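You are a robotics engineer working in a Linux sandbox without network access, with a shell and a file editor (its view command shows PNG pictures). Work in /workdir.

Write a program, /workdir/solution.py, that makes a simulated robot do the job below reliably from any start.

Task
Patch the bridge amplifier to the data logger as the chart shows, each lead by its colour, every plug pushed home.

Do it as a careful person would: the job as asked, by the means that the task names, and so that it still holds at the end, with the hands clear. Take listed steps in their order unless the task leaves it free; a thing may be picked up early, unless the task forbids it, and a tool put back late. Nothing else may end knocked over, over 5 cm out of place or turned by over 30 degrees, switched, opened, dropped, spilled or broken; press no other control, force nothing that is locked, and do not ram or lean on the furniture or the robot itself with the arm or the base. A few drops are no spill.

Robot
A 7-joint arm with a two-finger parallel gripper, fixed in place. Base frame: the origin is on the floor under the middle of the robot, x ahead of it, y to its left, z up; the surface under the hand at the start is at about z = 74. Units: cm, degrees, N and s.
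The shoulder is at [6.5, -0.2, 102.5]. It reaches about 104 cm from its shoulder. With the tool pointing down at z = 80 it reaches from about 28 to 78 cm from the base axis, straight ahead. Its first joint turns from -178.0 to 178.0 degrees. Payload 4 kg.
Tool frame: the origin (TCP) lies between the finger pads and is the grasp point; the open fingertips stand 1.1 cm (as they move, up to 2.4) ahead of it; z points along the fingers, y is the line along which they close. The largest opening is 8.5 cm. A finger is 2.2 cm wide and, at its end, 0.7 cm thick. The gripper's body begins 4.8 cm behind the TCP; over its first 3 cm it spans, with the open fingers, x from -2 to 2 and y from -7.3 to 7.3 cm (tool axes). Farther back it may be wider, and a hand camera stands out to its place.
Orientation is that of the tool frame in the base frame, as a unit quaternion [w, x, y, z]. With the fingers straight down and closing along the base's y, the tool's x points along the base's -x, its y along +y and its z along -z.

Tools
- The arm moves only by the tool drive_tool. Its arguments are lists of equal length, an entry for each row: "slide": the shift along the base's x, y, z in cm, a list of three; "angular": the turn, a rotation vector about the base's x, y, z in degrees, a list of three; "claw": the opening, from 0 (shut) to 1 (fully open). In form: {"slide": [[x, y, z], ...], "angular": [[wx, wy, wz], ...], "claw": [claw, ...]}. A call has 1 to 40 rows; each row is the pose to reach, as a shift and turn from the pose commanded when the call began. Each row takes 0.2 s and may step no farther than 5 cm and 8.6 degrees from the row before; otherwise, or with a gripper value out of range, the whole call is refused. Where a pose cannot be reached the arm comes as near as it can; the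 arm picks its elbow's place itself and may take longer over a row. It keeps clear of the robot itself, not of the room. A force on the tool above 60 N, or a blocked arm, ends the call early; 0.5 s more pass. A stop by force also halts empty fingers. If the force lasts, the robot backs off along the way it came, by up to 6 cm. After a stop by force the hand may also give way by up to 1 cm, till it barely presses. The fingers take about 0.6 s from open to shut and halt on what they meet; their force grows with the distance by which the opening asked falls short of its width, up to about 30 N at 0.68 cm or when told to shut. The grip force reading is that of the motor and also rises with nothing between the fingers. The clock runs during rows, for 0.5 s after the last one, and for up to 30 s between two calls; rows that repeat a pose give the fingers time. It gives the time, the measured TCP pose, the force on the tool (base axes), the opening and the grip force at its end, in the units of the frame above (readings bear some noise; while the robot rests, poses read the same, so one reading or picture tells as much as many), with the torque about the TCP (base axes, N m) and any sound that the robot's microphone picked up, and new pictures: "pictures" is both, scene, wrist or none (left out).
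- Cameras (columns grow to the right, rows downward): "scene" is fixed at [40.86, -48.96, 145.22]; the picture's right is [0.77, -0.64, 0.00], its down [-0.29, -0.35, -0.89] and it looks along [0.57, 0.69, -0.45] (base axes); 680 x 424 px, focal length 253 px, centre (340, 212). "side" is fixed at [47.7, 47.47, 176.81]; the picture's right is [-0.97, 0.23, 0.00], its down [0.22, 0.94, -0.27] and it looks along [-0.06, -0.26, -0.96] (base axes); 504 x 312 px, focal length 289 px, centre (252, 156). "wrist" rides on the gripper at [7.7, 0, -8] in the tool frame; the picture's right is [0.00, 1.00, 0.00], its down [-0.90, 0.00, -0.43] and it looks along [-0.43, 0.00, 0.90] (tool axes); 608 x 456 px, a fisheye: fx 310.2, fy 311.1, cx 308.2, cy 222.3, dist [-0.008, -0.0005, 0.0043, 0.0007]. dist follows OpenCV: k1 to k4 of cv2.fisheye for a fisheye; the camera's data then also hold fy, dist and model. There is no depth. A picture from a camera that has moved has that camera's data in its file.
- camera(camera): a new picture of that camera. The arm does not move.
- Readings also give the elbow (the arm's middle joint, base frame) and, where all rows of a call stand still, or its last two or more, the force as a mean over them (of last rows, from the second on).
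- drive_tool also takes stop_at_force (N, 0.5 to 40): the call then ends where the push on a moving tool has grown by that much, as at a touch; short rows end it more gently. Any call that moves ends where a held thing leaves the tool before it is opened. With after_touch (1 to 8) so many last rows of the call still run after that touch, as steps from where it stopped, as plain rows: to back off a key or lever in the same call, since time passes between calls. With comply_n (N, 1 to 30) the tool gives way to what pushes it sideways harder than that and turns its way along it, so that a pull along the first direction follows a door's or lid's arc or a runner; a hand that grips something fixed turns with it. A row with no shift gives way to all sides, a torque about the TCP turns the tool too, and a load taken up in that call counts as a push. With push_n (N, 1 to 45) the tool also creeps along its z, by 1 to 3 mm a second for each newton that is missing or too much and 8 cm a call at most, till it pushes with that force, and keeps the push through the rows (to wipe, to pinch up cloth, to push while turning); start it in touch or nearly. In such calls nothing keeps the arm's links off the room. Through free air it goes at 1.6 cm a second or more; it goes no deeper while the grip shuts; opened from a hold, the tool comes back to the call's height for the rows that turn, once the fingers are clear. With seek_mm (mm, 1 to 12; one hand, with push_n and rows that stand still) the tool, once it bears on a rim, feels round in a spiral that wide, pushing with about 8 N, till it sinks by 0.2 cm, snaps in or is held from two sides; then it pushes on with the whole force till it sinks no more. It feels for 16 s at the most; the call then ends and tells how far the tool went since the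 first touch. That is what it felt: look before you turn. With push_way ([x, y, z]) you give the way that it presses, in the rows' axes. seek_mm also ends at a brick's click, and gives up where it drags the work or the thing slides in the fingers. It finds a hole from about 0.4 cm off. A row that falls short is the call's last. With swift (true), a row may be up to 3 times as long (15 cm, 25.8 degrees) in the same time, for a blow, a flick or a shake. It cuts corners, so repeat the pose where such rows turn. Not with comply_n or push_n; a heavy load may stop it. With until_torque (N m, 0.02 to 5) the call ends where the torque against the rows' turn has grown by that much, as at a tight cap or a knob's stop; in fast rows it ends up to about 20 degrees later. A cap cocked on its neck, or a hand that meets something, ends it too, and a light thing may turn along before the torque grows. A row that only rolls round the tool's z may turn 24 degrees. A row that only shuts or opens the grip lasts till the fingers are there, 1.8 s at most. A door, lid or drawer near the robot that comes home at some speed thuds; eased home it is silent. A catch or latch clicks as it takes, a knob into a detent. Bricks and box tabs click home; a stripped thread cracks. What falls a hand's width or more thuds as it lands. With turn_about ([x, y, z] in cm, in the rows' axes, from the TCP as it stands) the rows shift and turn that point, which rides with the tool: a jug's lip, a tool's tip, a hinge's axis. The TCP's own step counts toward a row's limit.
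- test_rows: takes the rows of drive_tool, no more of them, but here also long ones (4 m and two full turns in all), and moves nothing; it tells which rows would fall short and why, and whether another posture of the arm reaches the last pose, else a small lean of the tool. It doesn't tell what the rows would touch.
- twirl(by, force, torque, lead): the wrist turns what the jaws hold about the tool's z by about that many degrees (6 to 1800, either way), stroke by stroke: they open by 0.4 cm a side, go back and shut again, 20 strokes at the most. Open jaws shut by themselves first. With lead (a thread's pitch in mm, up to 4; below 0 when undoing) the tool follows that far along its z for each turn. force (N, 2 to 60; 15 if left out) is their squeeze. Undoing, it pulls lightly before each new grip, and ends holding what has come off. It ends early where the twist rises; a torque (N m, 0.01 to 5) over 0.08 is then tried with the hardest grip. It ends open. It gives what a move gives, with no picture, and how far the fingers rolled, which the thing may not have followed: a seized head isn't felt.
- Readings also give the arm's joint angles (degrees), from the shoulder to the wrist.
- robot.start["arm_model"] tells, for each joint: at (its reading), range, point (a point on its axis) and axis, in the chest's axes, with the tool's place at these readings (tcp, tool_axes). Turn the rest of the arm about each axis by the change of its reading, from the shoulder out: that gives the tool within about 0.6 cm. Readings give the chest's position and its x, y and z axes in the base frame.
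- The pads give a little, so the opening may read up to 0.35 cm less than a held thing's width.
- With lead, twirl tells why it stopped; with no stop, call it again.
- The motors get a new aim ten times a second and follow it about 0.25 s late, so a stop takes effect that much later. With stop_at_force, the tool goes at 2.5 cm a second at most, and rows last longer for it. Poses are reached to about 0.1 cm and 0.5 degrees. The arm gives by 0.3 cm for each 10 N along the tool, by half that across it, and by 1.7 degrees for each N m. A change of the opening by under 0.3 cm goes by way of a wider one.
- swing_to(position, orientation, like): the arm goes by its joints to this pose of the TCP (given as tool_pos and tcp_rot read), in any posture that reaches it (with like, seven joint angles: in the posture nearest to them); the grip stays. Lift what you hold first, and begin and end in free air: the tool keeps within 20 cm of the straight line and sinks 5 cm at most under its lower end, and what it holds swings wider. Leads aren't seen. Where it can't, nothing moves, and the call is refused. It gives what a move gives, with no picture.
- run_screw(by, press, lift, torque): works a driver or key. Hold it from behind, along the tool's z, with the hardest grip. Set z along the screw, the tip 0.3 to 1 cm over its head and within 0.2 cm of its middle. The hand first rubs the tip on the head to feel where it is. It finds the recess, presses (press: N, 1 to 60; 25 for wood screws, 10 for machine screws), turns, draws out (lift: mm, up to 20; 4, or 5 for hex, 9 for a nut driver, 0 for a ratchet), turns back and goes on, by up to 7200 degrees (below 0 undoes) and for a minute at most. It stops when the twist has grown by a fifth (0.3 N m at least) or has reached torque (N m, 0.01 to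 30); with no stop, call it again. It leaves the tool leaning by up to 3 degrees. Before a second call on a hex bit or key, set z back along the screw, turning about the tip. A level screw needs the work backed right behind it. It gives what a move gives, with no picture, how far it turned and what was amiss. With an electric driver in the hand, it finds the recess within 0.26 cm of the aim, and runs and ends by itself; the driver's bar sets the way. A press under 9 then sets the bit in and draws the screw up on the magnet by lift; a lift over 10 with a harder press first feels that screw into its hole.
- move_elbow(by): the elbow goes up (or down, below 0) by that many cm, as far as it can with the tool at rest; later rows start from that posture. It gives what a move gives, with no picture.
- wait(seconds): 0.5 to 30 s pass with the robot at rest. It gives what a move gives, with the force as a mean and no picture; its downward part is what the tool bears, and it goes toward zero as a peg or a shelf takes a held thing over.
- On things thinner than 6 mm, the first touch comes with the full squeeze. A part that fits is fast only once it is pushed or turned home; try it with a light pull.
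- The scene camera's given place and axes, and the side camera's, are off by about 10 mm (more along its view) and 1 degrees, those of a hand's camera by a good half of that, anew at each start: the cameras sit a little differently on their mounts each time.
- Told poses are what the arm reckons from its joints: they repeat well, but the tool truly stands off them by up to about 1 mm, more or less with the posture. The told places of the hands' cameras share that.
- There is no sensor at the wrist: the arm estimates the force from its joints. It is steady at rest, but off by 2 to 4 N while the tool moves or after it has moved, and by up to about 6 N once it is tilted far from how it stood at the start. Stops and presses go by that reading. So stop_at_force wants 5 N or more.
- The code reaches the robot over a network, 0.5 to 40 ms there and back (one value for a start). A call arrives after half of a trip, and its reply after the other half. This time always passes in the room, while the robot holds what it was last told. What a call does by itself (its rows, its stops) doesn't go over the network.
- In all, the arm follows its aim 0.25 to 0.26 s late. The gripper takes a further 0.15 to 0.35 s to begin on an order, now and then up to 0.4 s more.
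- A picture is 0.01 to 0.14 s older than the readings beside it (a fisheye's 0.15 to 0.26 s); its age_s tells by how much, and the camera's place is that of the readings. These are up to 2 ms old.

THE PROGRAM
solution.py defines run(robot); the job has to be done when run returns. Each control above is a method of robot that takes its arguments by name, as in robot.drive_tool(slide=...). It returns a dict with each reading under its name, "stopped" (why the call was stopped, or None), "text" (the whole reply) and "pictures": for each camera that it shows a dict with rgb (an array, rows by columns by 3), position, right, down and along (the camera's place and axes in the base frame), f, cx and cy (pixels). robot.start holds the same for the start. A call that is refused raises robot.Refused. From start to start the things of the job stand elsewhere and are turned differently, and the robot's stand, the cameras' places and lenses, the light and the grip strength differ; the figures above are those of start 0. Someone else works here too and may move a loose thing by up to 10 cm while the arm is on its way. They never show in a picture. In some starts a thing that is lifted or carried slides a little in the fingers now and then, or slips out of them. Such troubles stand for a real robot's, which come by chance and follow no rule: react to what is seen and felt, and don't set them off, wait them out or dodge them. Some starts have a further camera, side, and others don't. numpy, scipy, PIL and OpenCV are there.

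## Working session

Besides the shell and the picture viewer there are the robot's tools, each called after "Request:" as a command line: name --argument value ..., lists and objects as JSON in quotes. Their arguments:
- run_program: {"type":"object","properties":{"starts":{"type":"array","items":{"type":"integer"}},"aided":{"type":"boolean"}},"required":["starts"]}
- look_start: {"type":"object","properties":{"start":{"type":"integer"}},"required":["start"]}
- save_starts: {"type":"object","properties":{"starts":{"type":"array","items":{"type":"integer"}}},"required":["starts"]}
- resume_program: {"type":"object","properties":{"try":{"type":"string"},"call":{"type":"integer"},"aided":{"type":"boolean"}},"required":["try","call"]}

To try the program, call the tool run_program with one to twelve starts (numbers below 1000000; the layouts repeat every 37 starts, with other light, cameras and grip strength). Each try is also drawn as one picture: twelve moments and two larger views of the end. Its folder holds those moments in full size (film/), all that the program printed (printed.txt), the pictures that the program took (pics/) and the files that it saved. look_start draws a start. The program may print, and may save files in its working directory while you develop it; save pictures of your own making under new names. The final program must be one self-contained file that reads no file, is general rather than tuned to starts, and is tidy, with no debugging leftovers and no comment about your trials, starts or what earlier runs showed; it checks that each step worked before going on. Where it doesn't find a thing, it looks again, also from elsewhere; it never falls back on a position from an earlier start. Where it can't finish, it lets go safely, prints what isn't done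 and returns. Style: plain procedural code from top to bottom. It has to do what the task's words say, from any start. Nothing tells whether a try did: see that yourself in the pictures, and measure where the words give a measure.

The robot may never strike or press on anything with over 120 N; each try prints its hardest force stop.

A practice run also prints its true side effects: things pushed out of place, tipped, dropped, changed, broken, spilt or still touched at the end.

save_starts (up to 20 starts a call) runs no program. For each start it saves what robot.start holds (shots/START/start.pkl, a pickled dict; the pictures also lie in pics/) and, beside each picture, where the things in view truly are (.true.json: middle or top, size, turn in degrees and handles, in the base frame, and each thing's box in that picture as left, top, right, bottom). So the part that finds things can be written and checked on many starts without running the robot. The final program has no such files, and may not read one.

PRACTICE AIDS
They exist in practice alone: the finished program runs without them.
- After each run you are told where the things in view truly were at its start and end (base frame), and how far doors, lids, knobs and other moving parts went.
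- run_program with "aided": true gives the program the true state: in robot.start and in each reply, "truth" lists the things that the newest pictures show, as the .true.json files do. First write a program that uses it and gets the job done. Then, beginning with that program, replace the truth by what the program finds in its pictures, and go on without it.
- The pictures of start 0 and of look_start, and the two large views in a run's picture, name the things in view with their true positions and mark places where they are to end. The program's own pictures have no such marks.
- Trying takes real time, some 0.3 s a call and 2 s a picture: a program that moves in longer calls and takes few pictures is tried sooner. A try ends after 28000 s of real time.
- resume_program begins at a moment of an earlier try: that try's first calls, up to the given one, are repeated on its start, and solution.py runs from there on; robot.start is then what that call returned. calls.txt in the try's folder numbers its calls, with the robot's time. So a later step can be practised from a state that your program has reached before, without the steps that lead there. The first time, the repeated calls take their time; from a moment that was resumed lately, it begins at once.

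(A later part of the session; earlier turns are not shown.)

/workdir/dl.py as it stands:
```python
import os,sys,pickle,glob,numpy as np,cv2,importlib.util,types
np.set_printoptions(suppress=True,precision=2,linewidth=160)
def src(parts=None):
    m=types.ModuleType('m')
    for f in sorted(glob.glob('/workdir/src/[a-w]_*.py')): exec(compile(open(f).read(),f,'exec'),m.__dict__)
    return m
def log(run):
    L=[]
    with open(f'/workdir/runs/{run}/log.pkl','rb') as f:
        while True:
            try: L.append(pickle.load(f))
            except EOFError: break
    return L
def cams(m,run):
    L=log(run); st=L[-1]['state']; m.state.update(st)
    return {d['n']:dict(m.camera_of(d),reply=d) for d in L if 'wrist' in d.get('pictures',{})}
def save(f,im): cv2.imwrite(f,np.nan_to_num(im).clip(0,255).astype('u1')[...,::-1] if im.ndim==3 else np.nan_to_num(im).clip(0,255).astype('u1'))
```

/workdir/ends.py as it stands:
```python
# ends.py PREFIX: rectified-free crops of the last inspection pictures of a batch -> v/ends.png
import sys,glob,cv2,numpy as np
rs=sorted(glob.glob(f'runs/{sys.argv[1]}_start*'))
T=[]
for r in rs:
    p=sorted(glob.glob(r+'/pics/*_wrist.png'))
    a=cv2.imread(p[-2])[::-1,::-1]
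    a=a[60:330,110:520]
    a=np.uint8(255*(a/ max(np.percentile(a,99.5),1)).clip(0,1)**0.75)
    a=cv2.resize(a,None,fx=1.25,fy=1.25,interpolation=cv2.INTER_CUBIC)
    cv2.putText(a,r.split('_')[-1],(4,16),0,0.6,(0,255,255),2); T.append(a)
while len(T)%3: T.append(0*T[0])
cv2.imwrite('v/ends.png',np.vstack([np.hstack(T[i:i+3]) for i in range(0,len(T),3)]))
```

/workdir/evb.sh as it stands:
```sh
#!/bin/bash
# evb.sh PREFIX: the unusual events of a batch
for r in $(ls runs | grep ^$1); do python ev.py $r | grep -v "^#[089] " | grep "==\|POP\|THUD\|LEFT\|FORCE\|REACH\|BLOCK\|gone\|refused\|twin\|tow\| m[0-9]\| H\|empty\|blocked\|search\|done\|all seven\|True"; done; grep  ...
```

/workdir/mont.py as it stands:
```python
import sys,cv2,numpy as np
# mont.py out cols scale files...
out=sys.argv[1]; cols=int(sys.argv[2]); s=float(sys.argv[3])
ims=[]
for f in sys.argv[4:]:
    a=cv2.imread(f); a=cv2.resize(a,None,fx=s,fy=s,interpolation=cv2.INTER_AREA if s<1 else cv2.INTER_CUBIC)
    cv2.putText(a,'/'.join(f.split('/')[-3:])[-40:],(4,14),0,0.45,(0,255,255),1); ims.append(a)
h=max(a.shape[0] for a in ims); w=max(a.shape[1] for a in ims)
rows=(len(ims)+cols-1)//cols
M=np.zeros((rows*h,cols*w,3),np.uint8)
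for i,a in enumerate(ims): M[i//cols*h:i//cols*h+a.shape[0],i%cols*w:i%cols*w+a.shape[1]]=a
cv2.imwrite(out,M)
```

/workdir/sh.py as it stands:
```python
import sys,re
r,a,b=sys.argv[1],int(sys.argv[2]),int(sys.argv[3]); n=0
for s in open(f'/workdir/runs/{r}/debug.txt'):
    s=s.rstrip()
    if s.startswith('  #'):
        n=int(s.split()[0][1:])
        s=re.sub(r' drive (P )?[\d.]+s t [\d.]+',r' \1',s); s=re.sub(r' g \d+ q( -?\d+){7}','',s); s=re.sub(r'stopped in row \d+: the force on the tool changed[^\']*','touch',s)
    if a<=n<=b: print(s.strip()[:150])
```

Request:
run_program --starts '[152,154,167,169,170,171,172,174,176,177,178,179]'

```text
start 152: the program ran to its end; ended at 1017 s after 379 calls; force stops 0; side effects: none; picture: runs/023_start152/film.png
truly, at the start (base frame, cm): red lead middle [29.6, 55.6, 74.3]; red plug middle [32.7, 65.3, 74.7], turned 150.0 degrees; red plug middle [36.6, 63.0, 74.7], turned 149.0 degrees; green lead middle [43.5, 19.7, 74.3]; green plug middle [47.3, 29.2, 74.7], turned 145.0 degrees; green plug middle [51.1, 26.5, 74.7], turned 145.0 degrees; blue lead middle [28.4, 48.9, 74.5]; blue plug middle [36.5, 54.9, 74.7], turned 119.0 degrees; blue plug middle [37.9, 52.0, 74.7], turned 120.0 degrees; yellow lead middle [46.3, 32.6, 74.3]; yellow plug middle [55.6, 34.9, 74.7], turned 101.0 degrees; yellow plug middle [56.5, 30.4, 74.7], turned 101.0 degrees; white lead middle [54.2, 13.5, 74.3]; white plug middle [63.5, 17.6, 74.7], turned 101.0 degrees; white plug middle [64.4, 13.0, 74.7], turned 101.0 degrees; orange lead middle [34.4, 35.0, 74.3]
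truly, at the end (base frame, cm): red lead middle [44.3, 43.8, 79.2]; red plug middle [53.0, 49.6, 84.2], turned 134.0 degrees; red plug middle [42.6, 52.2, 77.4], turned 135.0 degrees; green lead middle [40.2, 47.2, 79.2]; green plug middle [45.9, 49.0, 77.4], turned 135.0 degrees; green plug middle [46.4, 56.1, 84.2], turned 134.0 degrees; blue lead middle [50.9, 38.1, 78.7]; blue plug middle [59.5, 43.1, 84.2], turned 135.0 degrees; blue plug middle [49.1, 45.7, 77.4], turned 135.0 degrees; yellow lead middle [42.9, 44.9, 79.2]; yellow plug middle [49.8, 52.9, 84.2], turned 135.0 degrees; yellow plug middle [52.4, 42.5, 77.4], turned 135.0 degrees; white lead middle [56.2, 30.1, 79.4]; white plug middle [55.6, 39.2, 77.4], turned 135.0 degrees; white plug middle [66.0, 36.6, 84.2], turned 135.0 degrees; orange lead middle [50.2, 37.6, 78.7]
all seven leads are patched

start 154: the program ran to its end; ended at 886 s after 333 calls; force stops 0; side effects: none; picture: runs/023_start154/film.png
truly, at the start (base frame, cm): red lead middle [19.8, 53.3, 74.3]; red plug middle [23.8, 62.6, 74.7], turned 143.0 degrees; red plug middle [27.5, 59.9, 74.7], turned 143.0 degrees; green lead middle [32.6, 25.6, 74.5]; green plug middle [39.4, 33.2, 74.7], turned 124.0 degrees; green plug middle [42.0, 29.4, 74.7], turned 126.0 degrees; blue lead middle [8.7, 51.2, 74.3]; blue plug middle [13.1, 60.4, 74.7], turned 142.0 degrees; blue plug middle [16.7, 57.5, 74.7], turned 142.0 degrees; yellow lead middle [28.7, 32.7, 74.3]; yellow plug middle [34.0, 41.4, 74.7], turned 136.0 degrees; yellow plug middle [37.3, 38.2, 74.7], turned 136.0 degrees; white lead middle [52.6, 25.7, 74.3]; white plug middle [61.8, 30.1, 74.7], turned 102.0 degrees; white plug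 middle [62.8, 25.6, 74.7], turned 102.0 degrees; orange lead middle [22.8, 37.0, 74.3]
truly, at the end (base frame, cm): red lead middle [33.2, 47.6, 80.2]; red plug middle [42.4, 53.1, 84.3], turned 135.0 degrees; red plug middle [32.0, 55.7, 77.4], turned 136.0 degrees; green lead middle [33.1, 48.4, 80.8]; green plug middle [35.3, 52.5, 77.4], turned 135.0 degrees; green plug middle [35.9, 59.6, 84.2], turned 136.0 degrees; blue lead middle [38.9, 40.8, 81.2]; blue plug middle [48.9, 46.6, 84.2], turned 136.0 degrees; blue plug middle [38.5, 49.2, 77.4], turned 136.0 degrees; yellow lead middle [33.6, 48.3, 79.1]; yellow plug middle [41.8, 46.0, 77.4], turned 135.0 degrees; yellow plug middle [39.1, 56.4, 84.2], turned 135.0 degrees; white lead middle [45.8, 33.8, 79.0]; white plug middle [45.0, 42.8, 77.4], turned 135.0 degrees; white plug middle [55.4, 40.1, 84.2], turned 135.0 degrees; orange lead middle [39.5, 40.3, 78.5]
all seven leads are patched

start 167: the program ran to its end; ended at 1008 s after 388 calls; force stops 0; side effects: none; picture: runs/023_start167/film.png
truly, at the start (base frame, cm): red lead middle [28.5, 15.4, 74.3]; red plug middle [38.2, 18.6, 74.7], turned 95.0 degrees; red plug middle [38.6, 14.1, 74.7], turned 95.0 degrees; green lead middle [36.7, -10.0, 74.3]; green plug middle [46.5, -7.3, 74.7], turned 92.0 degrees; green plug middle [46.7, -11.9, 74.7], turned 92.0 degrees; blue lead middle [31.1, 28.0, 74.3]; blue plug middle [41.0, 30.0, 74.7], turned 88.0 degrees; blue plug middle [40.9, 25.4, 74.7], turned 88.0 degrees; yellow lead middle [34.1, 0.6, 74.3]; yellow plug middle [44.2, 1.7, 74.7], turned 83.0 degrees; yellow plug middle [43.7, -2.8, 74.7], turned 83.0 degrees; white lead middle [32.3, -34.6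, 74.3]; white plug middle [41.7, -30.7, 74.7], turned 99.0 degrees; white plug middle [42.4, -35.3, 74.7], turned 99.0 degrees; orange lead middle [39.4, 12.2, 74.3]
truly, at the end (base frame, cm): red lead middle [46.9, 6.1, 81.0]; red plug middle [57.5, 2.6, 84.3], turned 91.0 degrees; red plug middle [52.1, 11.8, 77.4], turned 90.0 degrees; green lead middle [47.0, 10.6, 78.9]; green plug middle [52.1, 7.2, 77.4], turned 89.0 degrees; green plug middle [57.5, 11.8, 84.2], turned 91.0 degrees; blue lead middle [46.6, -4.1, 79.9]; blue plug middle [57.6, -6.6, 84.2], turned 90.0 degrees; blue plug middle [52.1, 2.6, 77.4], turned 90.0 degrees; yellow lead middle [47.0, 5.0, 78.2]; yellow plug middle [57.5, 7.3, 84.2], turned 88.0 degrees; yellow plug middle [52.1, -2.0, 77.4], turned 90.0 degrees; white lead middle [46.0, -12.6, 79.2]; white plug middle [52.1, -6.6, 77.4], turned 90.0 degrees; white plug middle [57.6, -15.8, 84.2], turned 89.0 degrees; orange lead middle [48.2, -7.5, 78.5]
all seven leads are patched

start 169: the program ran to its end; ended at 943 s after 365 calls; force stops 0; side effects: none; picture: runs/023_start169/film.png
truly, at the start (base frame, cm): red lead middle [22.9, 32.5, 74.3]; red plug middle [27.4, 41.6, 74.7], turned 141.0 degrees; red plug middle [31.0, 38.7, 74.7], turned 141.0 degrees; green lead middle [44.6, 18.2, 74.3]; green plug middle [51.5, 25.6, 74.7], turned 124.0 degrees; green plug middle [54.1, 21.8, 74.7], turned 124.0 degrees; blue lead middle [26.0, 43.2, 74.3]; blue plug middle [32.0, 47.7, 74.7], turned 148.0 degrees; blue plug middle [35.9, 45.2, 74.7], turned 148.0 degrees; yellow lead middle [42.2, 25.6, 74.3]; yellow plug middle [47.9, 34.1, 74.7], turned 133.0 degrees; yellow plug middle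 [51.0, 30.7, 74.7], turned 133.0 degrees; white lead middle [66.7, 5.6, 74.3]; white plug middle [69.1, 15.5, 74.7], turned 153.0 degrees; white plug middle [73.2, 13.5, 74.7], turned 154.0 degrees; orange lead middle [32.5, 30.2, 74.3]
truly, at the end (base frame, cm): red lead middle [44.0, 36.5, 79.5]; red plug middle [53.0, 42.5, 84.2], turned 135.0 degrees; red plug middle [42.6, 45.2, 77.4], turned 135.0 degrees; green lead middle [40.3, 39.9, 79.6]; green plug middle [45.8, 41.9, 77.4], turned 134.0 degrees; green plug middle [46.5, 49.0, 84.3], turned 135.0 degrees; blue lead middle [50.1, 31.2, 81.3]; blue plug middle [59.5, 36.0, 84.3], turned 136.0 degrees; blue plug middle [49.1, 38.7, 77.4], turned 135.0 degrees; yellow lead middle [43.2, 36.1, 79.6]; yellow plug middle [49.8, 45.8, 84.2], turned 135.0 degrees; yellow plug middle [52.4, 35.4, 77.4], turned 135.0 degrees; white lead middle [56.2, 23.2, 79.2]; white plug middle [55.6, 32.2, 77.4], turned 135.0 degrees; white plug middle [66.0, 29.5, 84.2], turned 135.0 degrees; orange lead middle [50.0, 30.0, 78.6]
all seven leads are patched

start 170: the program ran to its end; ended at 726 s after 274 calls; force stops 0; side effects: none; picture: runs/023_start170/film.png
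truly, at the start (base frame, cm): red lead middle [17.3, 60.9, 74.3]; red plug middle [25.8, 66.5, 74.7], turned 111.0 degrees; red plug middle [27.4, 62.2, 74.7], turned 111.0 degrees; green lead middle [39.7, 20.7, 74.3]; green plug middle [43.2, 30.2, 74.7], turned 147.0 degrees; green plug middle [47.1, 27.7, 74.7], turned 147.0 degrees; blue lead middle [14.7, 44.7, 74.3]; blue plug middle [18.3, 54.2, 74.7], turned 146.0 degrees; blue plug middle [22.1, 51.7, 74.7], turned 146.0 degrees; yellow lead middle [31.6, 31.7, 74.3]; yellow plug middle [38.3, 39.3, 74.7], turned 125.0 degrees; yellow plug middle [41.0, 35.6, 74.7], turned 125.0 degrees; white lead middle [50.5, 11.4, 74.3]; white plug middle [56.8, 19.3, 74.7], turned 129.0 degrees; white plug middle [59.7, 15.8, 74.7], turned 129.0 degrees; orange lead middle [19.7, 38.2, 74.3]
truly, at the end (base frame, cm): red lead middle [36.5, 43.8, 80.1]; red plug middle [45.9, 49.6, 84.2], turned 135.0 degrees; red plug middle [35.5, 52.2, 77.4], turned 135.0 degrees; green lead middle [33.6, 50.2, 78.3]; green plug middle [38.8, 49.0, 77.4], turned 135.0 degrees; green plug middle [39.4, 56.1, 84.2], turned 135.0 degrees; blue lead middle [42.8, 37.2, 80.7]; blue plug middle [52.4, 43.1, 84.2], turned 135.0 degrees; blue plug middle [42.1, 45.7, 77.4], turned 135.0 degrees; yellow lead middle [36.7, 44.1, 79.9]; yellow plug middle [45.3, 42.5, 77.4], turned 134.0 degrees; yellow plug middle [42.7, 52.8, 84.2], turned 137.0 degrees; white lead middle [48.8, 30.3, 79.6]; white plug middle [48.6, 39.2, 77.4], turned 135.0 degrees; white plug middle [59.0, 36.6, 84.2], turned 135.0 degrees; orange lead middle [43.1, 36.9, 78.3]
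all seven leads are patched

start 171: the program ran to its end; ended at 800 s after 301 calls; force stops 0; side effects: none; picture: runs/023_start171/film.png
truly, at the start (base frame, cm): red lead middle [25.9, 39.5, 74.3]; red plug middle [33.2, 47.0, 74.7], turned 108.0 degrees; red plug middle [34.6, 42.6, 74.7], turned 108.0 degrees; green lead middle [45.2, 13.9, 74.3]; green plug middle [49.5, 23.1, 74.7], turned 142.0 degrees; green plug middle [53.1, 20.3, 74.7], turned 142.0 degrees; blue lead middle [9.0, 34.3, 74.3]; blue plug middle [17.6, 39.8, 74.7], turned 110.0 degrees; blue plug middle [19.1, 35.5, 74.7], turned 110.0 degrees; yellow lead middle [37.8, 19.3, 74.3]; yellow plug middle [43.2, 27.9, 74.7], turned 134.0 degrees; yellow plug middle [46.4, 24.6, 74.7], turned 135.0 degrees; white lead middle [44.6, -2.2, 74.3]; white plug middle [49.8, 6.5, 74.7], turned 136.0 degrees; white plug middle [53.1, 3.4, 74.7], turned 136.0 degrees; orange lead middle [27.9, 28.1, 74.3]
truly, at the end (base frame, cm): red lead middle [40.8, 34.1, 78.4]; red plug middle [49.4, 39.0, 84.2], turned 135.0 degrees; red plug middle [39.1, 41.6, 77.4], turned 135.0 degrees; green lead middle [35.3, 37.1, 81.6]; green plug middle [42.3, 38.4, 77.4], turned 135.0 degrees; green plug middle [43.0, 45.5, 84.2], turned 135.0 degrees; blue lead middle [46.6, 26.4, 79.6]; blue plug middle [56.0, 32.5, 84.2], turned 135.0 degrees; blue plug middle [45.6, 35.1, 77.4], turned 135.0 degrees; yellow lead middle [41.5, 34.2, 78.8]; yellow plug middle [48.8, 31.9, 77.4], turned 134.0 degrees; yellow plug middle [46.2, 42.2, 84.3], turned 135.0 degrees; white lead middle [52.6, 19.9, 80.1]; white plug middle [52.1, 28.6, 77.4], turned 135.0 degrees; white plug middle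 [62.5, 26.0, 84.3], turned 134.0 degrees; orange lead middle [46.3, 26.0, 79.4]
all seven leads are patched

start 172: the program ran to its end; ended at 885 s after 307 calls; force stops 0; side effects: none; picture: runs/023_start172/film.png
truly, at the start (base frame, cm): red lead middle [26.6, 48.9, 74.3]; red plug middle [32.5, 57.2, 74.7], turned 131.0 degrees; red plug middle [35.5, 53.7, 74.7], turned 131.0 degrees; green lead middle [46.4, 15.0, 74.3]; green plug middle [50.7, 24.2, 74.7], turned 142.0 degrees; green plug middle [54.3, 21.4, 74.7], turned 142.0 degrees; blue lead middle [25.1, 32.6, 74.3]; blue plug middle [29.4, 41.8, 74.7], turned 142.0 degrees; blue plug middle [33.0, 39.0, 74.7], turned 142.0 degrees; yellow lead middle [33.5, 16.5, 74.3]; yellow plug middle [39.9, 24.4, 74.7], turned 128.0 degrees; yellow plug middle [42.8, 20.7, 74.7], turned 128.0 degrees; white lead middle [63.4, 10.7, 74.3]; white plug middle [67.6, 20.2, 74.7], turned 118.0 degrees; white plug middle [69.8, 16.2, 74.7], turned 118.0 degrees; orange lead middle [31.8, 24.5, 74.3]
truly, at the end (base frame, cm): red lead middle [41.1, 33.4, 79.0]; red plug middle [49.5, 39.0, 84.2], turned 135.0 degrees; red plug middle [39.1, 41.6, 77.4], turned 135.0 degrees; green lead middle [37.3, 39.6, 78.2]; green plug middle [42.3, 38.4, 77.4], turned 135.0 degrees; green plug middle [42.9, 45.5, 84.2], turned 134.0 degrees; blue lead middle [47.7, 27.5, 78.5]; blue plug middle [55.9, 32.5, 84.2], turned 134.0 degrees; blue plug middle [45.6, 35.1, 77.4], turned 136.0 degrees; yellow lead middle [40.5, 33.5, 79.8]; yellow plug middle [48.8, 31.9, 77.4], turned 135.0 degrees; yellow plug middle [46.3, 42.2, 84.2], turned 137.0 degrees; white lead middle [54.9, 19.2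, 79.6]; white plug middle [52.1, 28.6, 77.4], turned 135.0 degrees; white plug middle [62.5, 26.0, 84.2], turned 135.0 degrees; orange lead middle [46.6, 27.4, 78.5]
all seven leads are patched

start 174: the program ran to its end; ended at 1092 s after 411 calls; force stops 0; side effects: none; picture: runs/023_start174/film.png
truly, at the start (base frame, cm): red lead middle [17.2, 36.4, 74.3]; red plug middle [21.0, 45.9, 74.7], turned 145.0 degrees; red plug middle [24.7, 43.2, 74.7], turned 145.0 degrees; green lead middle [39.4, 21.0, 74.3]; green plug middle [42.5, 30.7, 74.7], turned 149.0 degrees; green plug middle [46.4, 28.4, 74.7], turned 149.0 degrees; blue lead middle [8.7, 50.9, 74.3]; blue plug middle [16.9, 57.1, 74.7], turned 114.0 degrees; blue plug middle [18.7, 52.8, 74.7], turned 114.0 degrees; yellow lead middle [26.8, 23.2, 74.5]; yellow plug middle [33.1, 31.2, 74.7], turned 127.0 degrees; yellow plug middle [36.0, 27.6, 74.7], turned 128.0 degrees; white lead middle [48.2, 5.6, 74.3]; white plug middle [54.4, 13.7, 74.7], turned 130.0 degrees; white plug middle [57.3, 10.1, 74.7], turned 130.0 degrees; orange lead middle [32.2, 29.1, 74.3]
truly, at the end (base frame, cm): red lead middle [32.1, 40.5, 81.4]; red plug middle [42.4, 46.1, 84.2], turned 135.0 degrees; red plug middle [32.0, 48.7, 77.4], turned 135.0 degrees; green lead middle [29.3, 43.7, 79.3]; green plug middle [35.3, 45.5, 77.4], turned 135.0 degrees; green plug middle [35.9, 52.5, 84.2], turned 137.0 degrees; blue lead middle [39.9, 34.3, 80.0]; blue plug middle [48.9, 39.6, 84.3], turned 135.0 degrees; blue plug middle [38.5, 42.2, 77.4], turned 135.0 degrees; yellow lead middle [33.4, 41.1, 79.0]; yellow plug middle [41.8, 39.0, 77.4], turned 134.0 degrees; yellow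 plug middle [39.2, 49.3, 84.2], turned 136.0 degrees; white lead middle [45.9, 27.2, 78.9]; white plug middle [45.0, 35.7, 77.4], turned 135.0 degrees; white plug middle [55.4, 33.1, 84.2], turned 134.0 degrees; orange lead middle [39.9, 33.9, 78.1]
all seven leads are patched

start 176: the program ran to its end; ended at 1269 s after 455 calls; force stops 0; side effects: none; picture: runs/023_start176/film.png
truly, at the start (base frame, cm): red lead middle [16.8, 32.9, 74.6]; red plug middle [23.9, 39.9, 74.7], turned -42.0 degrees; red plug middle [25.8, 35.8, 74.7], turned -79.0 degrees; green lead middle [39.9, 15.6, 74.4]; green plug middle [45.4, 23.6, 74.7], turned 139.0 degrees; green plug middle [48.9, 20.6, 74.7], turned 139.0 degrees; blue lead middle [25.6, 49.0, 74.3]; blue plug middle [28.3, 58.2, 74.7], turned 162.0 degrees; blue plug middle [32.7, 56.8, 74.7], turned 162.0 degrees; yellow lead middle [35.7, 21.7, 74.3]; yellow plug middle [37.8, 31.7, 74.7], turned 155.0 degrees; yellow plug middle [42.0, 29.8, 74.7], turned 155.0 degrees; white lead middle [61.5, 8.8, 74.3]; white plug middle [63.1, 18.9, 74.7], turned 158.0 degrees; white plug middle [67.4, 17.1, 74.7], turned 158.0 degrees; orange lead middle [21.4, 39.6, 74.3]
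truly, at the end (base frame, cm): red lead middle [36.3, 37.1, 81.6]; red plug middle [35.5, 45.1, 77.4], turned -44.0 degrees; red plug middle [45.9, 42.5, 84.3], turned -33.0 degrees; green lead middle [35.4, 38.2, 79.5]; green plug middle [38.8, 41.9, 77.4], turned 135.0 degrees; green plug middle [39.4, 49.0, 84.2], turned 135.0 degrees; blue lead middle [43.4, 30.1, 80.5]; blue plug middle [52.4, 36.1, 84.2], turned 134.0 degrees; blue plug middle [42.0, 38.6, 77.3], turned 135.0 degrees; yellow lead middle [37.2, 37.3, 78.6]; yellow plug middle [45.3, 35.4, 77.4], turned 134.0 degrees; yellow plug middle [42.7, 45.8, 84.2], turned 136.0 degrees; white lead middle [50.8, 24.6, 78.7]; white plug middle [58.9, 29.5, 84.2], turned 134.0 degrees; white plug middle [48.6, 32.1, 77.4], turned 135.0 degrees; orange lead middle [42.8, 29.7, 78.8]
all seven leads are patched

start 177: the program ran to its end; ended at 1064 s after 395 calls; force stops 0; side effects: none; picture: runs/023_start177/film.png
truly, at the start (base frame, cm): red lead middle [25.4, 46.7, 74.8]; red plug middle [26.3, 56.6, 74.7], turned 165.0 degrees; red plug middle [30.7, 55.4, 74.7], turned 165.0 degrees; green lead middle [39.5, 18.2, 74.3]; green plug middle [46.3, 25.7, 74.7], turned 125.0 degrees; green plug middle [48.9, 21.9, 74.7], turned 125.0 degrees; blue lead middle [18.7, 39.5, 74.3]; blue plug middle [25.6, 47.0, 74.7], turned 125.0 degrees; blue plug middle [28.2, 43.2, 74.7], turned 125.0 degrees; yellow lead middle [35.2, 26.0, 74.3]; yellow plug middle [41.5, 34.0, 74.7], turned 129.0 degrees; yellow plug middle [44.4, 30.4, 74.7], turned 129.0 degrees; white lead middle [57.1, 13.2, 74.3]; white plug middle [66.6, 17.0, 74.7], turned 101.0 degrees; white plug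 middle [67.2, 12.4, 74.7], turned 99.0 degrees; orange lead middle [27.0, 27.2, 74.3]
truly, at the end (base frame, cm): red lead middle [35.9, 37.5, 81.5]; red plug middle [45.9, 42.5, 84.2], turned 135.0 degrees; red plug middle [35.6, 45.2, 77.4], turned 135.0 degrees; green lead middle [32.8, 40.9, 79.0]; green plug middle [38.8, 41.9, 77.4], turned 135.0 degrees; green plug middle [39.4, 49.0, 84.2], turned 136.0 degrees; blue lead middle [43.2, 30.1, 80.1]; blue plug middle [52.4, 36.0, 84.2], turned 135.0 degrees; blue plug middle [42.0, 38.7, 77.4], turned 135.0 degrees; yellow lead middle [37.9, 38.1, 78.5]; yellow plug middle [45.3, 35.4, 77.4], turned 134.0 degrees; yellow plug middle [42.6, 45.8, 84.3], turned 134.0 degrees; white lead middle [49.2, 23.2, 79.2]; white plug middle [48.6, 32.2, 77.4], turned 135.0 degrees; white plug middle [58.9, 29.5, 84.2], turned 135.0 degrees; orange lead middle [43.4, 30.3, 78.1]
all seven leads are patched

start 178: the program ran to its end; ended at 873 s after 334 calls; force stops 0; side effects: none; picture: runs/023_start178/film.png
truly, at the start (base frame, cm): red lead middle [15.2, 42.7, 74.5]; red plug middle [23.9, 48.4, 74.7], turned 116.0 degrees; red plug middle [24.9, 44.3, 74.7], turned 115.0 degrees; green lead middle [36.0, 19.4, 74.3]; green plug middle [40.7, 28.5, 74.7], turned 139.0 degrees; green plug middle [44.2, 25.5, 74.7], turned 139.0 degrees; blue lead middle [15.6, 46.6, 74.3]; blue plug middle [17.2, 56.7, 74.7], turned 156.0 degrees; blue plug middle [21.5, 54.9, 74.7], turned 158.0 degrees; yellow lead middle [38.1, 30.8, 74.3]; yellow plug middle [44.9, 38.2, 74.7], turned 128.0 degrees; yellow plug middle [47.7, 34.6, 74.7], turned 128.0 degrees; white lead middle [44.1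, 8.5, 74.3]; white plug middle [51.9, 14.9, 74.7], turned 116.0 degrees; white plug middle [54.0, 10.8, 74.7], turned 116.0 degrees; orange lead middle [24.9, 39.5, 74.3]
truly, at the end (base frame, cm): red lead middle [37.6, 44.6, 78.8]; red plug middle [45.9, 49.6, 84.2], turned 134.0 degrees; red plug middle [35.6, 52.2, 77.4], turned 136.0 degrees; green lead middle [33.4, 47.3, 79.0]; green plug middle [38.8, 49.0, 77.4], turned 135.0 degrees; green plug middle [39.4, 56.1, 84.3], turned 135.0 degrees; blue lead middle [42.4, 37.4, 81.2]; blue plug middle [52.4, 43.1, 84.2], turned 135.0 degrees; blue plug middle [42.1, 45.7, 77.4], turned 135.0 degrees; yellow lead middle [36.9, 44.1, 79.4]; yellow plug middle [45.3, 42.5, 77.4], turned 135.0 degrees; yellow plug middle [42.6, 52.9, 84.1], turned 134.0 degrees; white lead middle [49.1, 30.2, 79.3]; white plug middle [48.6, 39.2, 77.4], turned 135.0 degrees; white plug middle [59.0, 36.6, 84.2], turned 135.0 degrees; orange lead middle [43.0, 36.8, 78.6]
all seven leads are patched

start 179: the program ran to its end; ended at 926 s after 349 calls; force stops 0; side effects: none; picture: runs/023_start179/film.png
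truly, at the start (base frame, cm): red lead middle [27.3, 18.8, 74.3]; red plug middle [37.0, 21.9, 74.7], turned 95.0 degrees; red plug middle [37.4, 17.3, 74.7], turned 95.0 degrees; green lead middle [30.9, -4.5, 74.3]; green plug middle [41.0, -3.4, 74.7], turned 86.0 degrees; green plug middle [40.5, -7.9, 74.7], turned 83.0 degrees; blue lead middle [45.2, 25.1, 74.3]; blue plug middle [51.7, 32.9, 74.7], turned 127.0 degrees; blue plug middle [54.4, 29.3, 74.7], turned 127.0 degrees; yellow lead middle [32.5, 2.1, 74.5]; yellow plug middle [42.0, 5.8, 74.7], turned 98.0 degrees; yellow plug middle [42.7, 1.3, 74.7], turned 97.0 degrees; white lead middle [26.4, -17.7, 74.3]; white plug middle [36.3, -15.2, 74.7], turned 91.0 degrees; white plug middle [36.3, -19.8, 74.7], turned 91.0 degrees; orange lead middle [39.5, 0.2, 74.3]
truly, at the end (base frame, cm): red lead middle [46.2, 11.2, 81.7]; red plug middle [57.6, 7.6, 84.2], turned 90.0 degrees; red plug middle [52.1, 16.8, 77.4], turned 90.0 degrees; green lead middle [46.8, 15.0, 79.1]; green plug middle [52.1, 12.2, 77.4], turned 90.0 degrees; green plug middle [57.5, 16.8, 84.2], turned 91.0 degrees; blue lead middle [45.8, 2.3, 80.7]; blue plug middle [57.5, -1.6, 84.3], turned 90.0 degrees; blue plug middle [52.1, 7.6, 77.4], turned 90.0 degrees; yellow lead middle [46.1, 9.6, 78.8]; yellow plug middle [57.5, 12.1, 84.1], turned 92.0 degrees; yellow plug middle [52.1, 3.0, 77.4], turned 90.0 degrees; white lead middle [46.0, -8.4, 79.6]; white plug middle [52.1, -1.6, 77.4], turned 90.0 degrees; white plug middle [57.6, -10.8, 84.2], turned 90.0 degrees; orange lead middle [46.1, 0.7, 79.7]
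all seven leads are patched
```

```bash
cd /workdir && ./evb.sh 023; python ends.py 023
```

```text
== 023_start152
#242 job yellow L1 (-17,-8,-92) g2.8/0:0.65 a1.35? a1.35? H0.61/1.44
#379 all seven leads are patched
== 023_start154
#94 job yellow L1 (-15,-16,-78) g-4.0/0:0.63 H0/0.63
#333 all seven leads are patched
== 023_start167
#246 job red L2 (-15,30,z1.7,72) g-2.8/12:1.04 a0.80 h h m0.02 SNAP
#333 job white L6 (-19,-20,-94) g-1.6/0:0.41 a-0.05 h a0.85 H0.69/1.4 SNAP
#388 all seven leads are patched
== 023_start169
#244 job blue L4 (-10,19,94) g1.5/0:0.43 a-0.15? a0.30? H0.48/1.41
#328 job white A4 (-4,-26,18) (-2,-30,17) g H0.75/1.41 H0.75/1.37 SNAP
#365 all seven leads are patched
== 023_start170
#274 all seven leads are patched
== 023_start171
#301 all seven leads are patched
== 023_start172
#236 job red L2 (-3,24,20) g h h SNAP search2
#307 all seven leads are patched
== 023_start174
#42 job yellow A3 (-17,-1,22) (-16,-18,-25) g-4.0/0:0.89 H0/0.25
#324 job white L6 (-16,-27,-84) g-2.8/0:0.53 a-0.10 a-0.50 h THUD#340
#411 all seven leads are patched
== 023_start176
#112 job black A6 (-7,8,-59) (-13,21,z1.0,116) g4.2/0:5.52 refused
#166 job black A6 (-7,8,-61) (-12,21,z1.1,117) twin g0.5/0:0.69 empty
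#179 clear black (-8,7,-75) twin gone
#211 job orange A5 (-15,6,-16) (-17,21,32) g-10.0/-24:1.89 empty
#455 all seven leads are patched
== 023_start177
#260 job white L6 (-18,-20,-87) g-2.8/0:0.53 h a0.90 H0.75/1.41 SNAP search2
#395 all seven leads are patched
== 023_start178
#334 all seven leads are patched
== 023_start179
#112 job yellow L1 (-17,18,z1.1,79) g1.5/0:0.74 h h m1.03 SNAP
#349 all seven leads are patched
     12 chart: red 1 to 3, green 2 to 1, blue 3 to 5, yellow 4 to 2, white 5 to 7, orange 6 to 4, black 7 to 6
```

View /workdir/v/ends.png

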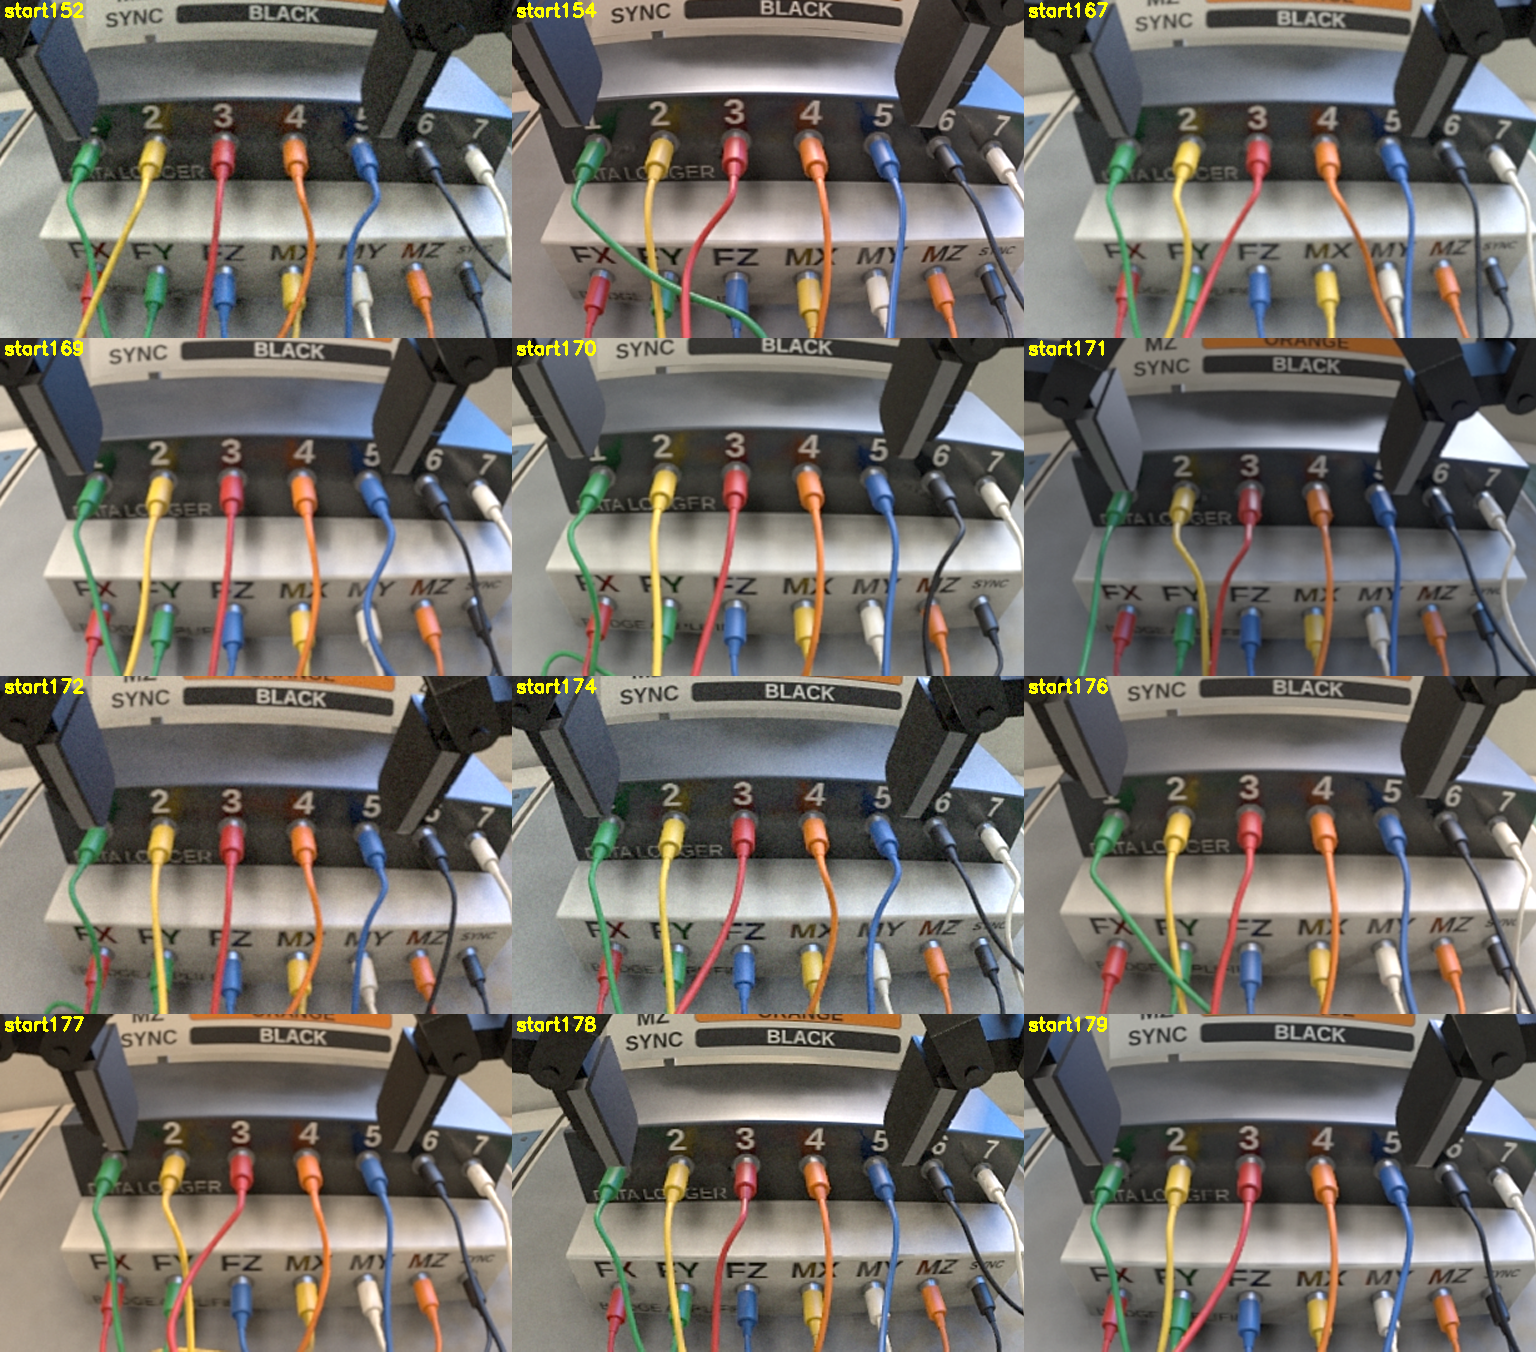

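```bash
cd /workdir && python ev.py 023_start174 300 420; python sh.py 023_start174 330 345 | cut -c1-220; grep "socket (" runs/023_start176/debug.txt | grep red; python ev.py 023_start176 100 260; python mont.py v/a.png 3 0.8 runs/023_start174/pics/33[4-9]_wrist.png runs/023_start174/pics/34[0-5]_wrist.png
```

```text
== 023_start174
#307 job white A4 (-11,-28,8) (-11,-32,10) g h h SNAP
#324 job white L6 (-16,-27,-84) g-2.8/0:0.53 a-0.10 a-0.50 h THUD#340
#343 job white L6 (-7,-23,z1.0,-46) g-0.2/0:0.07 h a0.15? h SNAP
#360 job black S (-8,-19,33) (-14,-18,14) g-0.2/0:0.08
#375 job black A6 (-16,-20,0) (-15,-30,-5) g h h SNAP
#392 job black L5 (-12,-32,-73) g h h SNAP
#410 inspect
#411 all seven leads are patched
#330  pos -16.20 -23.40 3.13 ang -84.5 0.0 -0.1 F -0.4 -0.9 1.0 w 1.23
#331  pos -15.93 -25.98 2.84 ang -84.5 0.0 -0.1 F -0.2 0.9 0.5 w 2.13
#332 P  pos -15.93 -25.98 2.84 ang -84.5 0.0 -0.1 F 0.0 0.3 0.1 w 1.40
note a-0.10
#333  pos -15.98 -25.62 2.82 ang -84.5 0.4 0.2 F -0.5 -0.4 0.3 w 2.16
#334 P  pos -15.98 -25.63 2.83 ang -84.5 0.0 -0.1 F 0.3 -0.3 -1.2 w 1.40
note a0.10
#335 P  pos -15.96 -25.58 4.31 ang -84.5 0.0 -0.1 F -1.0 0.5 0.4 w 1.40
note a-0.50
held 1.0 1.4 0.0
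#336  pos -11.95 -26.97 5.08 ang -20.0 0.1 0.3 F -0.3 -0.1 1.3 w 1.40
#337  pos -11.95 -26.98 5.11 ang -19.6 0.2 0.3 F -0.3 0.1 0.9 w 1.40
#338  pos -11.96 -26.97 2.82 ang -19.7 0.2 0.2 F 0.6 -0.7 1.4 w 1.40
#339  pos -11.97 -26.98 2.70 ang -19.7 0.2 0.2 F 1.5 0.0 0.4 w 2.16
#340  pos -11.93 -26.95 19.08 ang -19.7 0.1 0.3 F 2.5 -1.5 0.5 w 2.16 ['heard: thud']
#341 P  pos -10.32 -13.99 26.04 ang 0.3 -0.0 0.3 F 0.1 -1.6 -0.2 w 2.83
#342 P  pos -19.31 -0.08 25.98 ang 0.2 -0.0 0.0 F 0.6 -0.0 0.5 w 2.83
#343 P  pos -10.30 14.06 26.05 ang -0.3 0.0 0.1 F 1.0 -0.9 0.6 w 2.83
seen white 0.87 [ -7.36 -23.03   1.01 -46.25  -7.57] [ 1.01 -7.57] 0.77 0.87
seen black 0.88 [-13.7  -18.5    0.7   14.74   0.  ] [ 0.43 -4.19] 0.88 0.9
seen black 0.78 [ -8.35 -19.91   0.7   29.79   0.  ] [ 0.16 -7.86] 0.78 0.84
order {'white': (-5.5, 0.0), 'black': (5.2, 1.0)}
job white ('logger', 6) [array([ -7.4, -23. ,   1. , -46.3,  -7.6])]
#344 P  pos -1.63 -14.07 18.96 ang 0.2 0.1 -0.0 F -0.1 -0.7 0.6 w 2.83
#345 P  pos -8.67 -22.99 18.99 ang 0.2 0.1 -0.0 F 0.1 -0.5 -0.4 w 2.83
    socket ('amplifier', 0) red 0 0.95 -0.15
    socket ('logger', 2) red 0 0.9 -0.04
== 023_start176
#112 job black A6 (-7,8,-59) (-13,21,z1.0,116) g4.2/0:5.52 refused
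#118 job white A4 (2,-29,19) (-8,-33,-148) g h a0.15? h SNAP
#135 job white L6 (-2,-8,-42) g-8.5/0:1.59 drag [-17.   3.   3.] False
#148 job white L6 (-16,11,78) g-2.8/0:0.49 h h SNAP
#166 job black A6 (-7,8,-61) (-12,21,z1.1,117) twin g0.5/0:0.69 empty
#179 clear black (-8,7,-75) twin gone
#185 job orange A5 (-14,16,-2) (-15,22,1) g-7.0/0:1.53 drag [-23.  11.   2.] False
#198 job orange A5 (-16,11,7) (-17,21,25) g-7.0/-12:1.68 drag [-23.   6.   2.] False
#211 job orange A5 (-15,6,-16) (-17,21,32) g-10.0/-24:1.89 empty
#223 job orange A5 (-15,5,-26) (-16,22,29) g-7.0/0:1.83 drag [-22.   3.   2.] False
#236 clear black (-8,7,-60) g-13.0/0:1.52 drag [-23.  22.   2.] False
#249 clear orange (-24,24,73) g0.5/0:0.23
```

View /workdir/v/a.png

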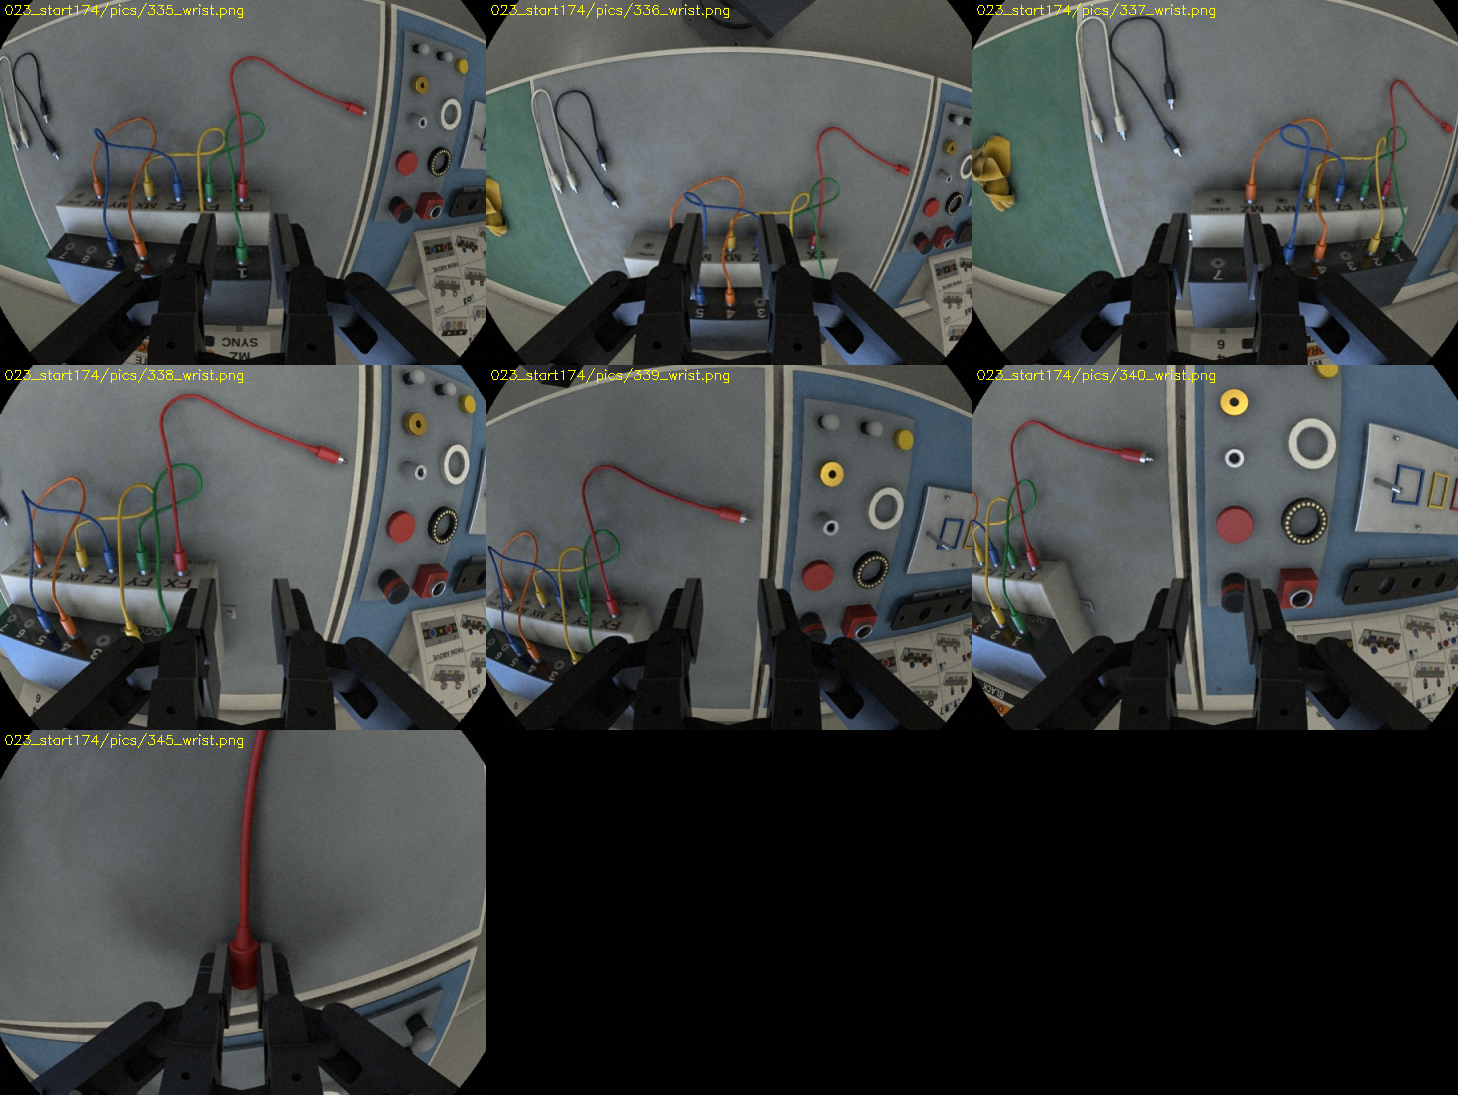

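```bash
cd /workdir && cat pv.py | head -20; python pv.py 023_start174 332,334,335,343; grep -c thud runs/02[023]*/debug.txt runs/01[34]*/debug.txt | grep -v ":0"
```

```text
from dl import *
# pv.py RUN n,n,.. : middle crops of wrist pictures, upside down
L={d['n']:d for d in log(sys.argv[1]) if 'wrist' in d.get('pictures',{})}; out=[]
for n in sys.argv[2].split(','):
    k=min(k for k in L if k>=int(n)); im=L[k]['pictures']['wrist']['rgb']; g=110/np.median(im[:200])
    im=cv2.resize((im[60:360,158:458][::-1,::-1]*g).clip(0,255).astype('u1'),None,fx=1.6,fy=1.6); cv2.putText(im,str(k),(4,18),0,.6,(255,255,0)); out.append(im)
n=min(3,len(out))
while len(out)%n: out.append(out[0]*0)
save('v/a.png',np.vstack([np.hstack(out[i:i+n]) for i in range(0,len(out),n)]))
runs/020_start89/debug.txt:1
runs/023_start174/debug.txt:1
runs/014_start33/debug.txt:1
```

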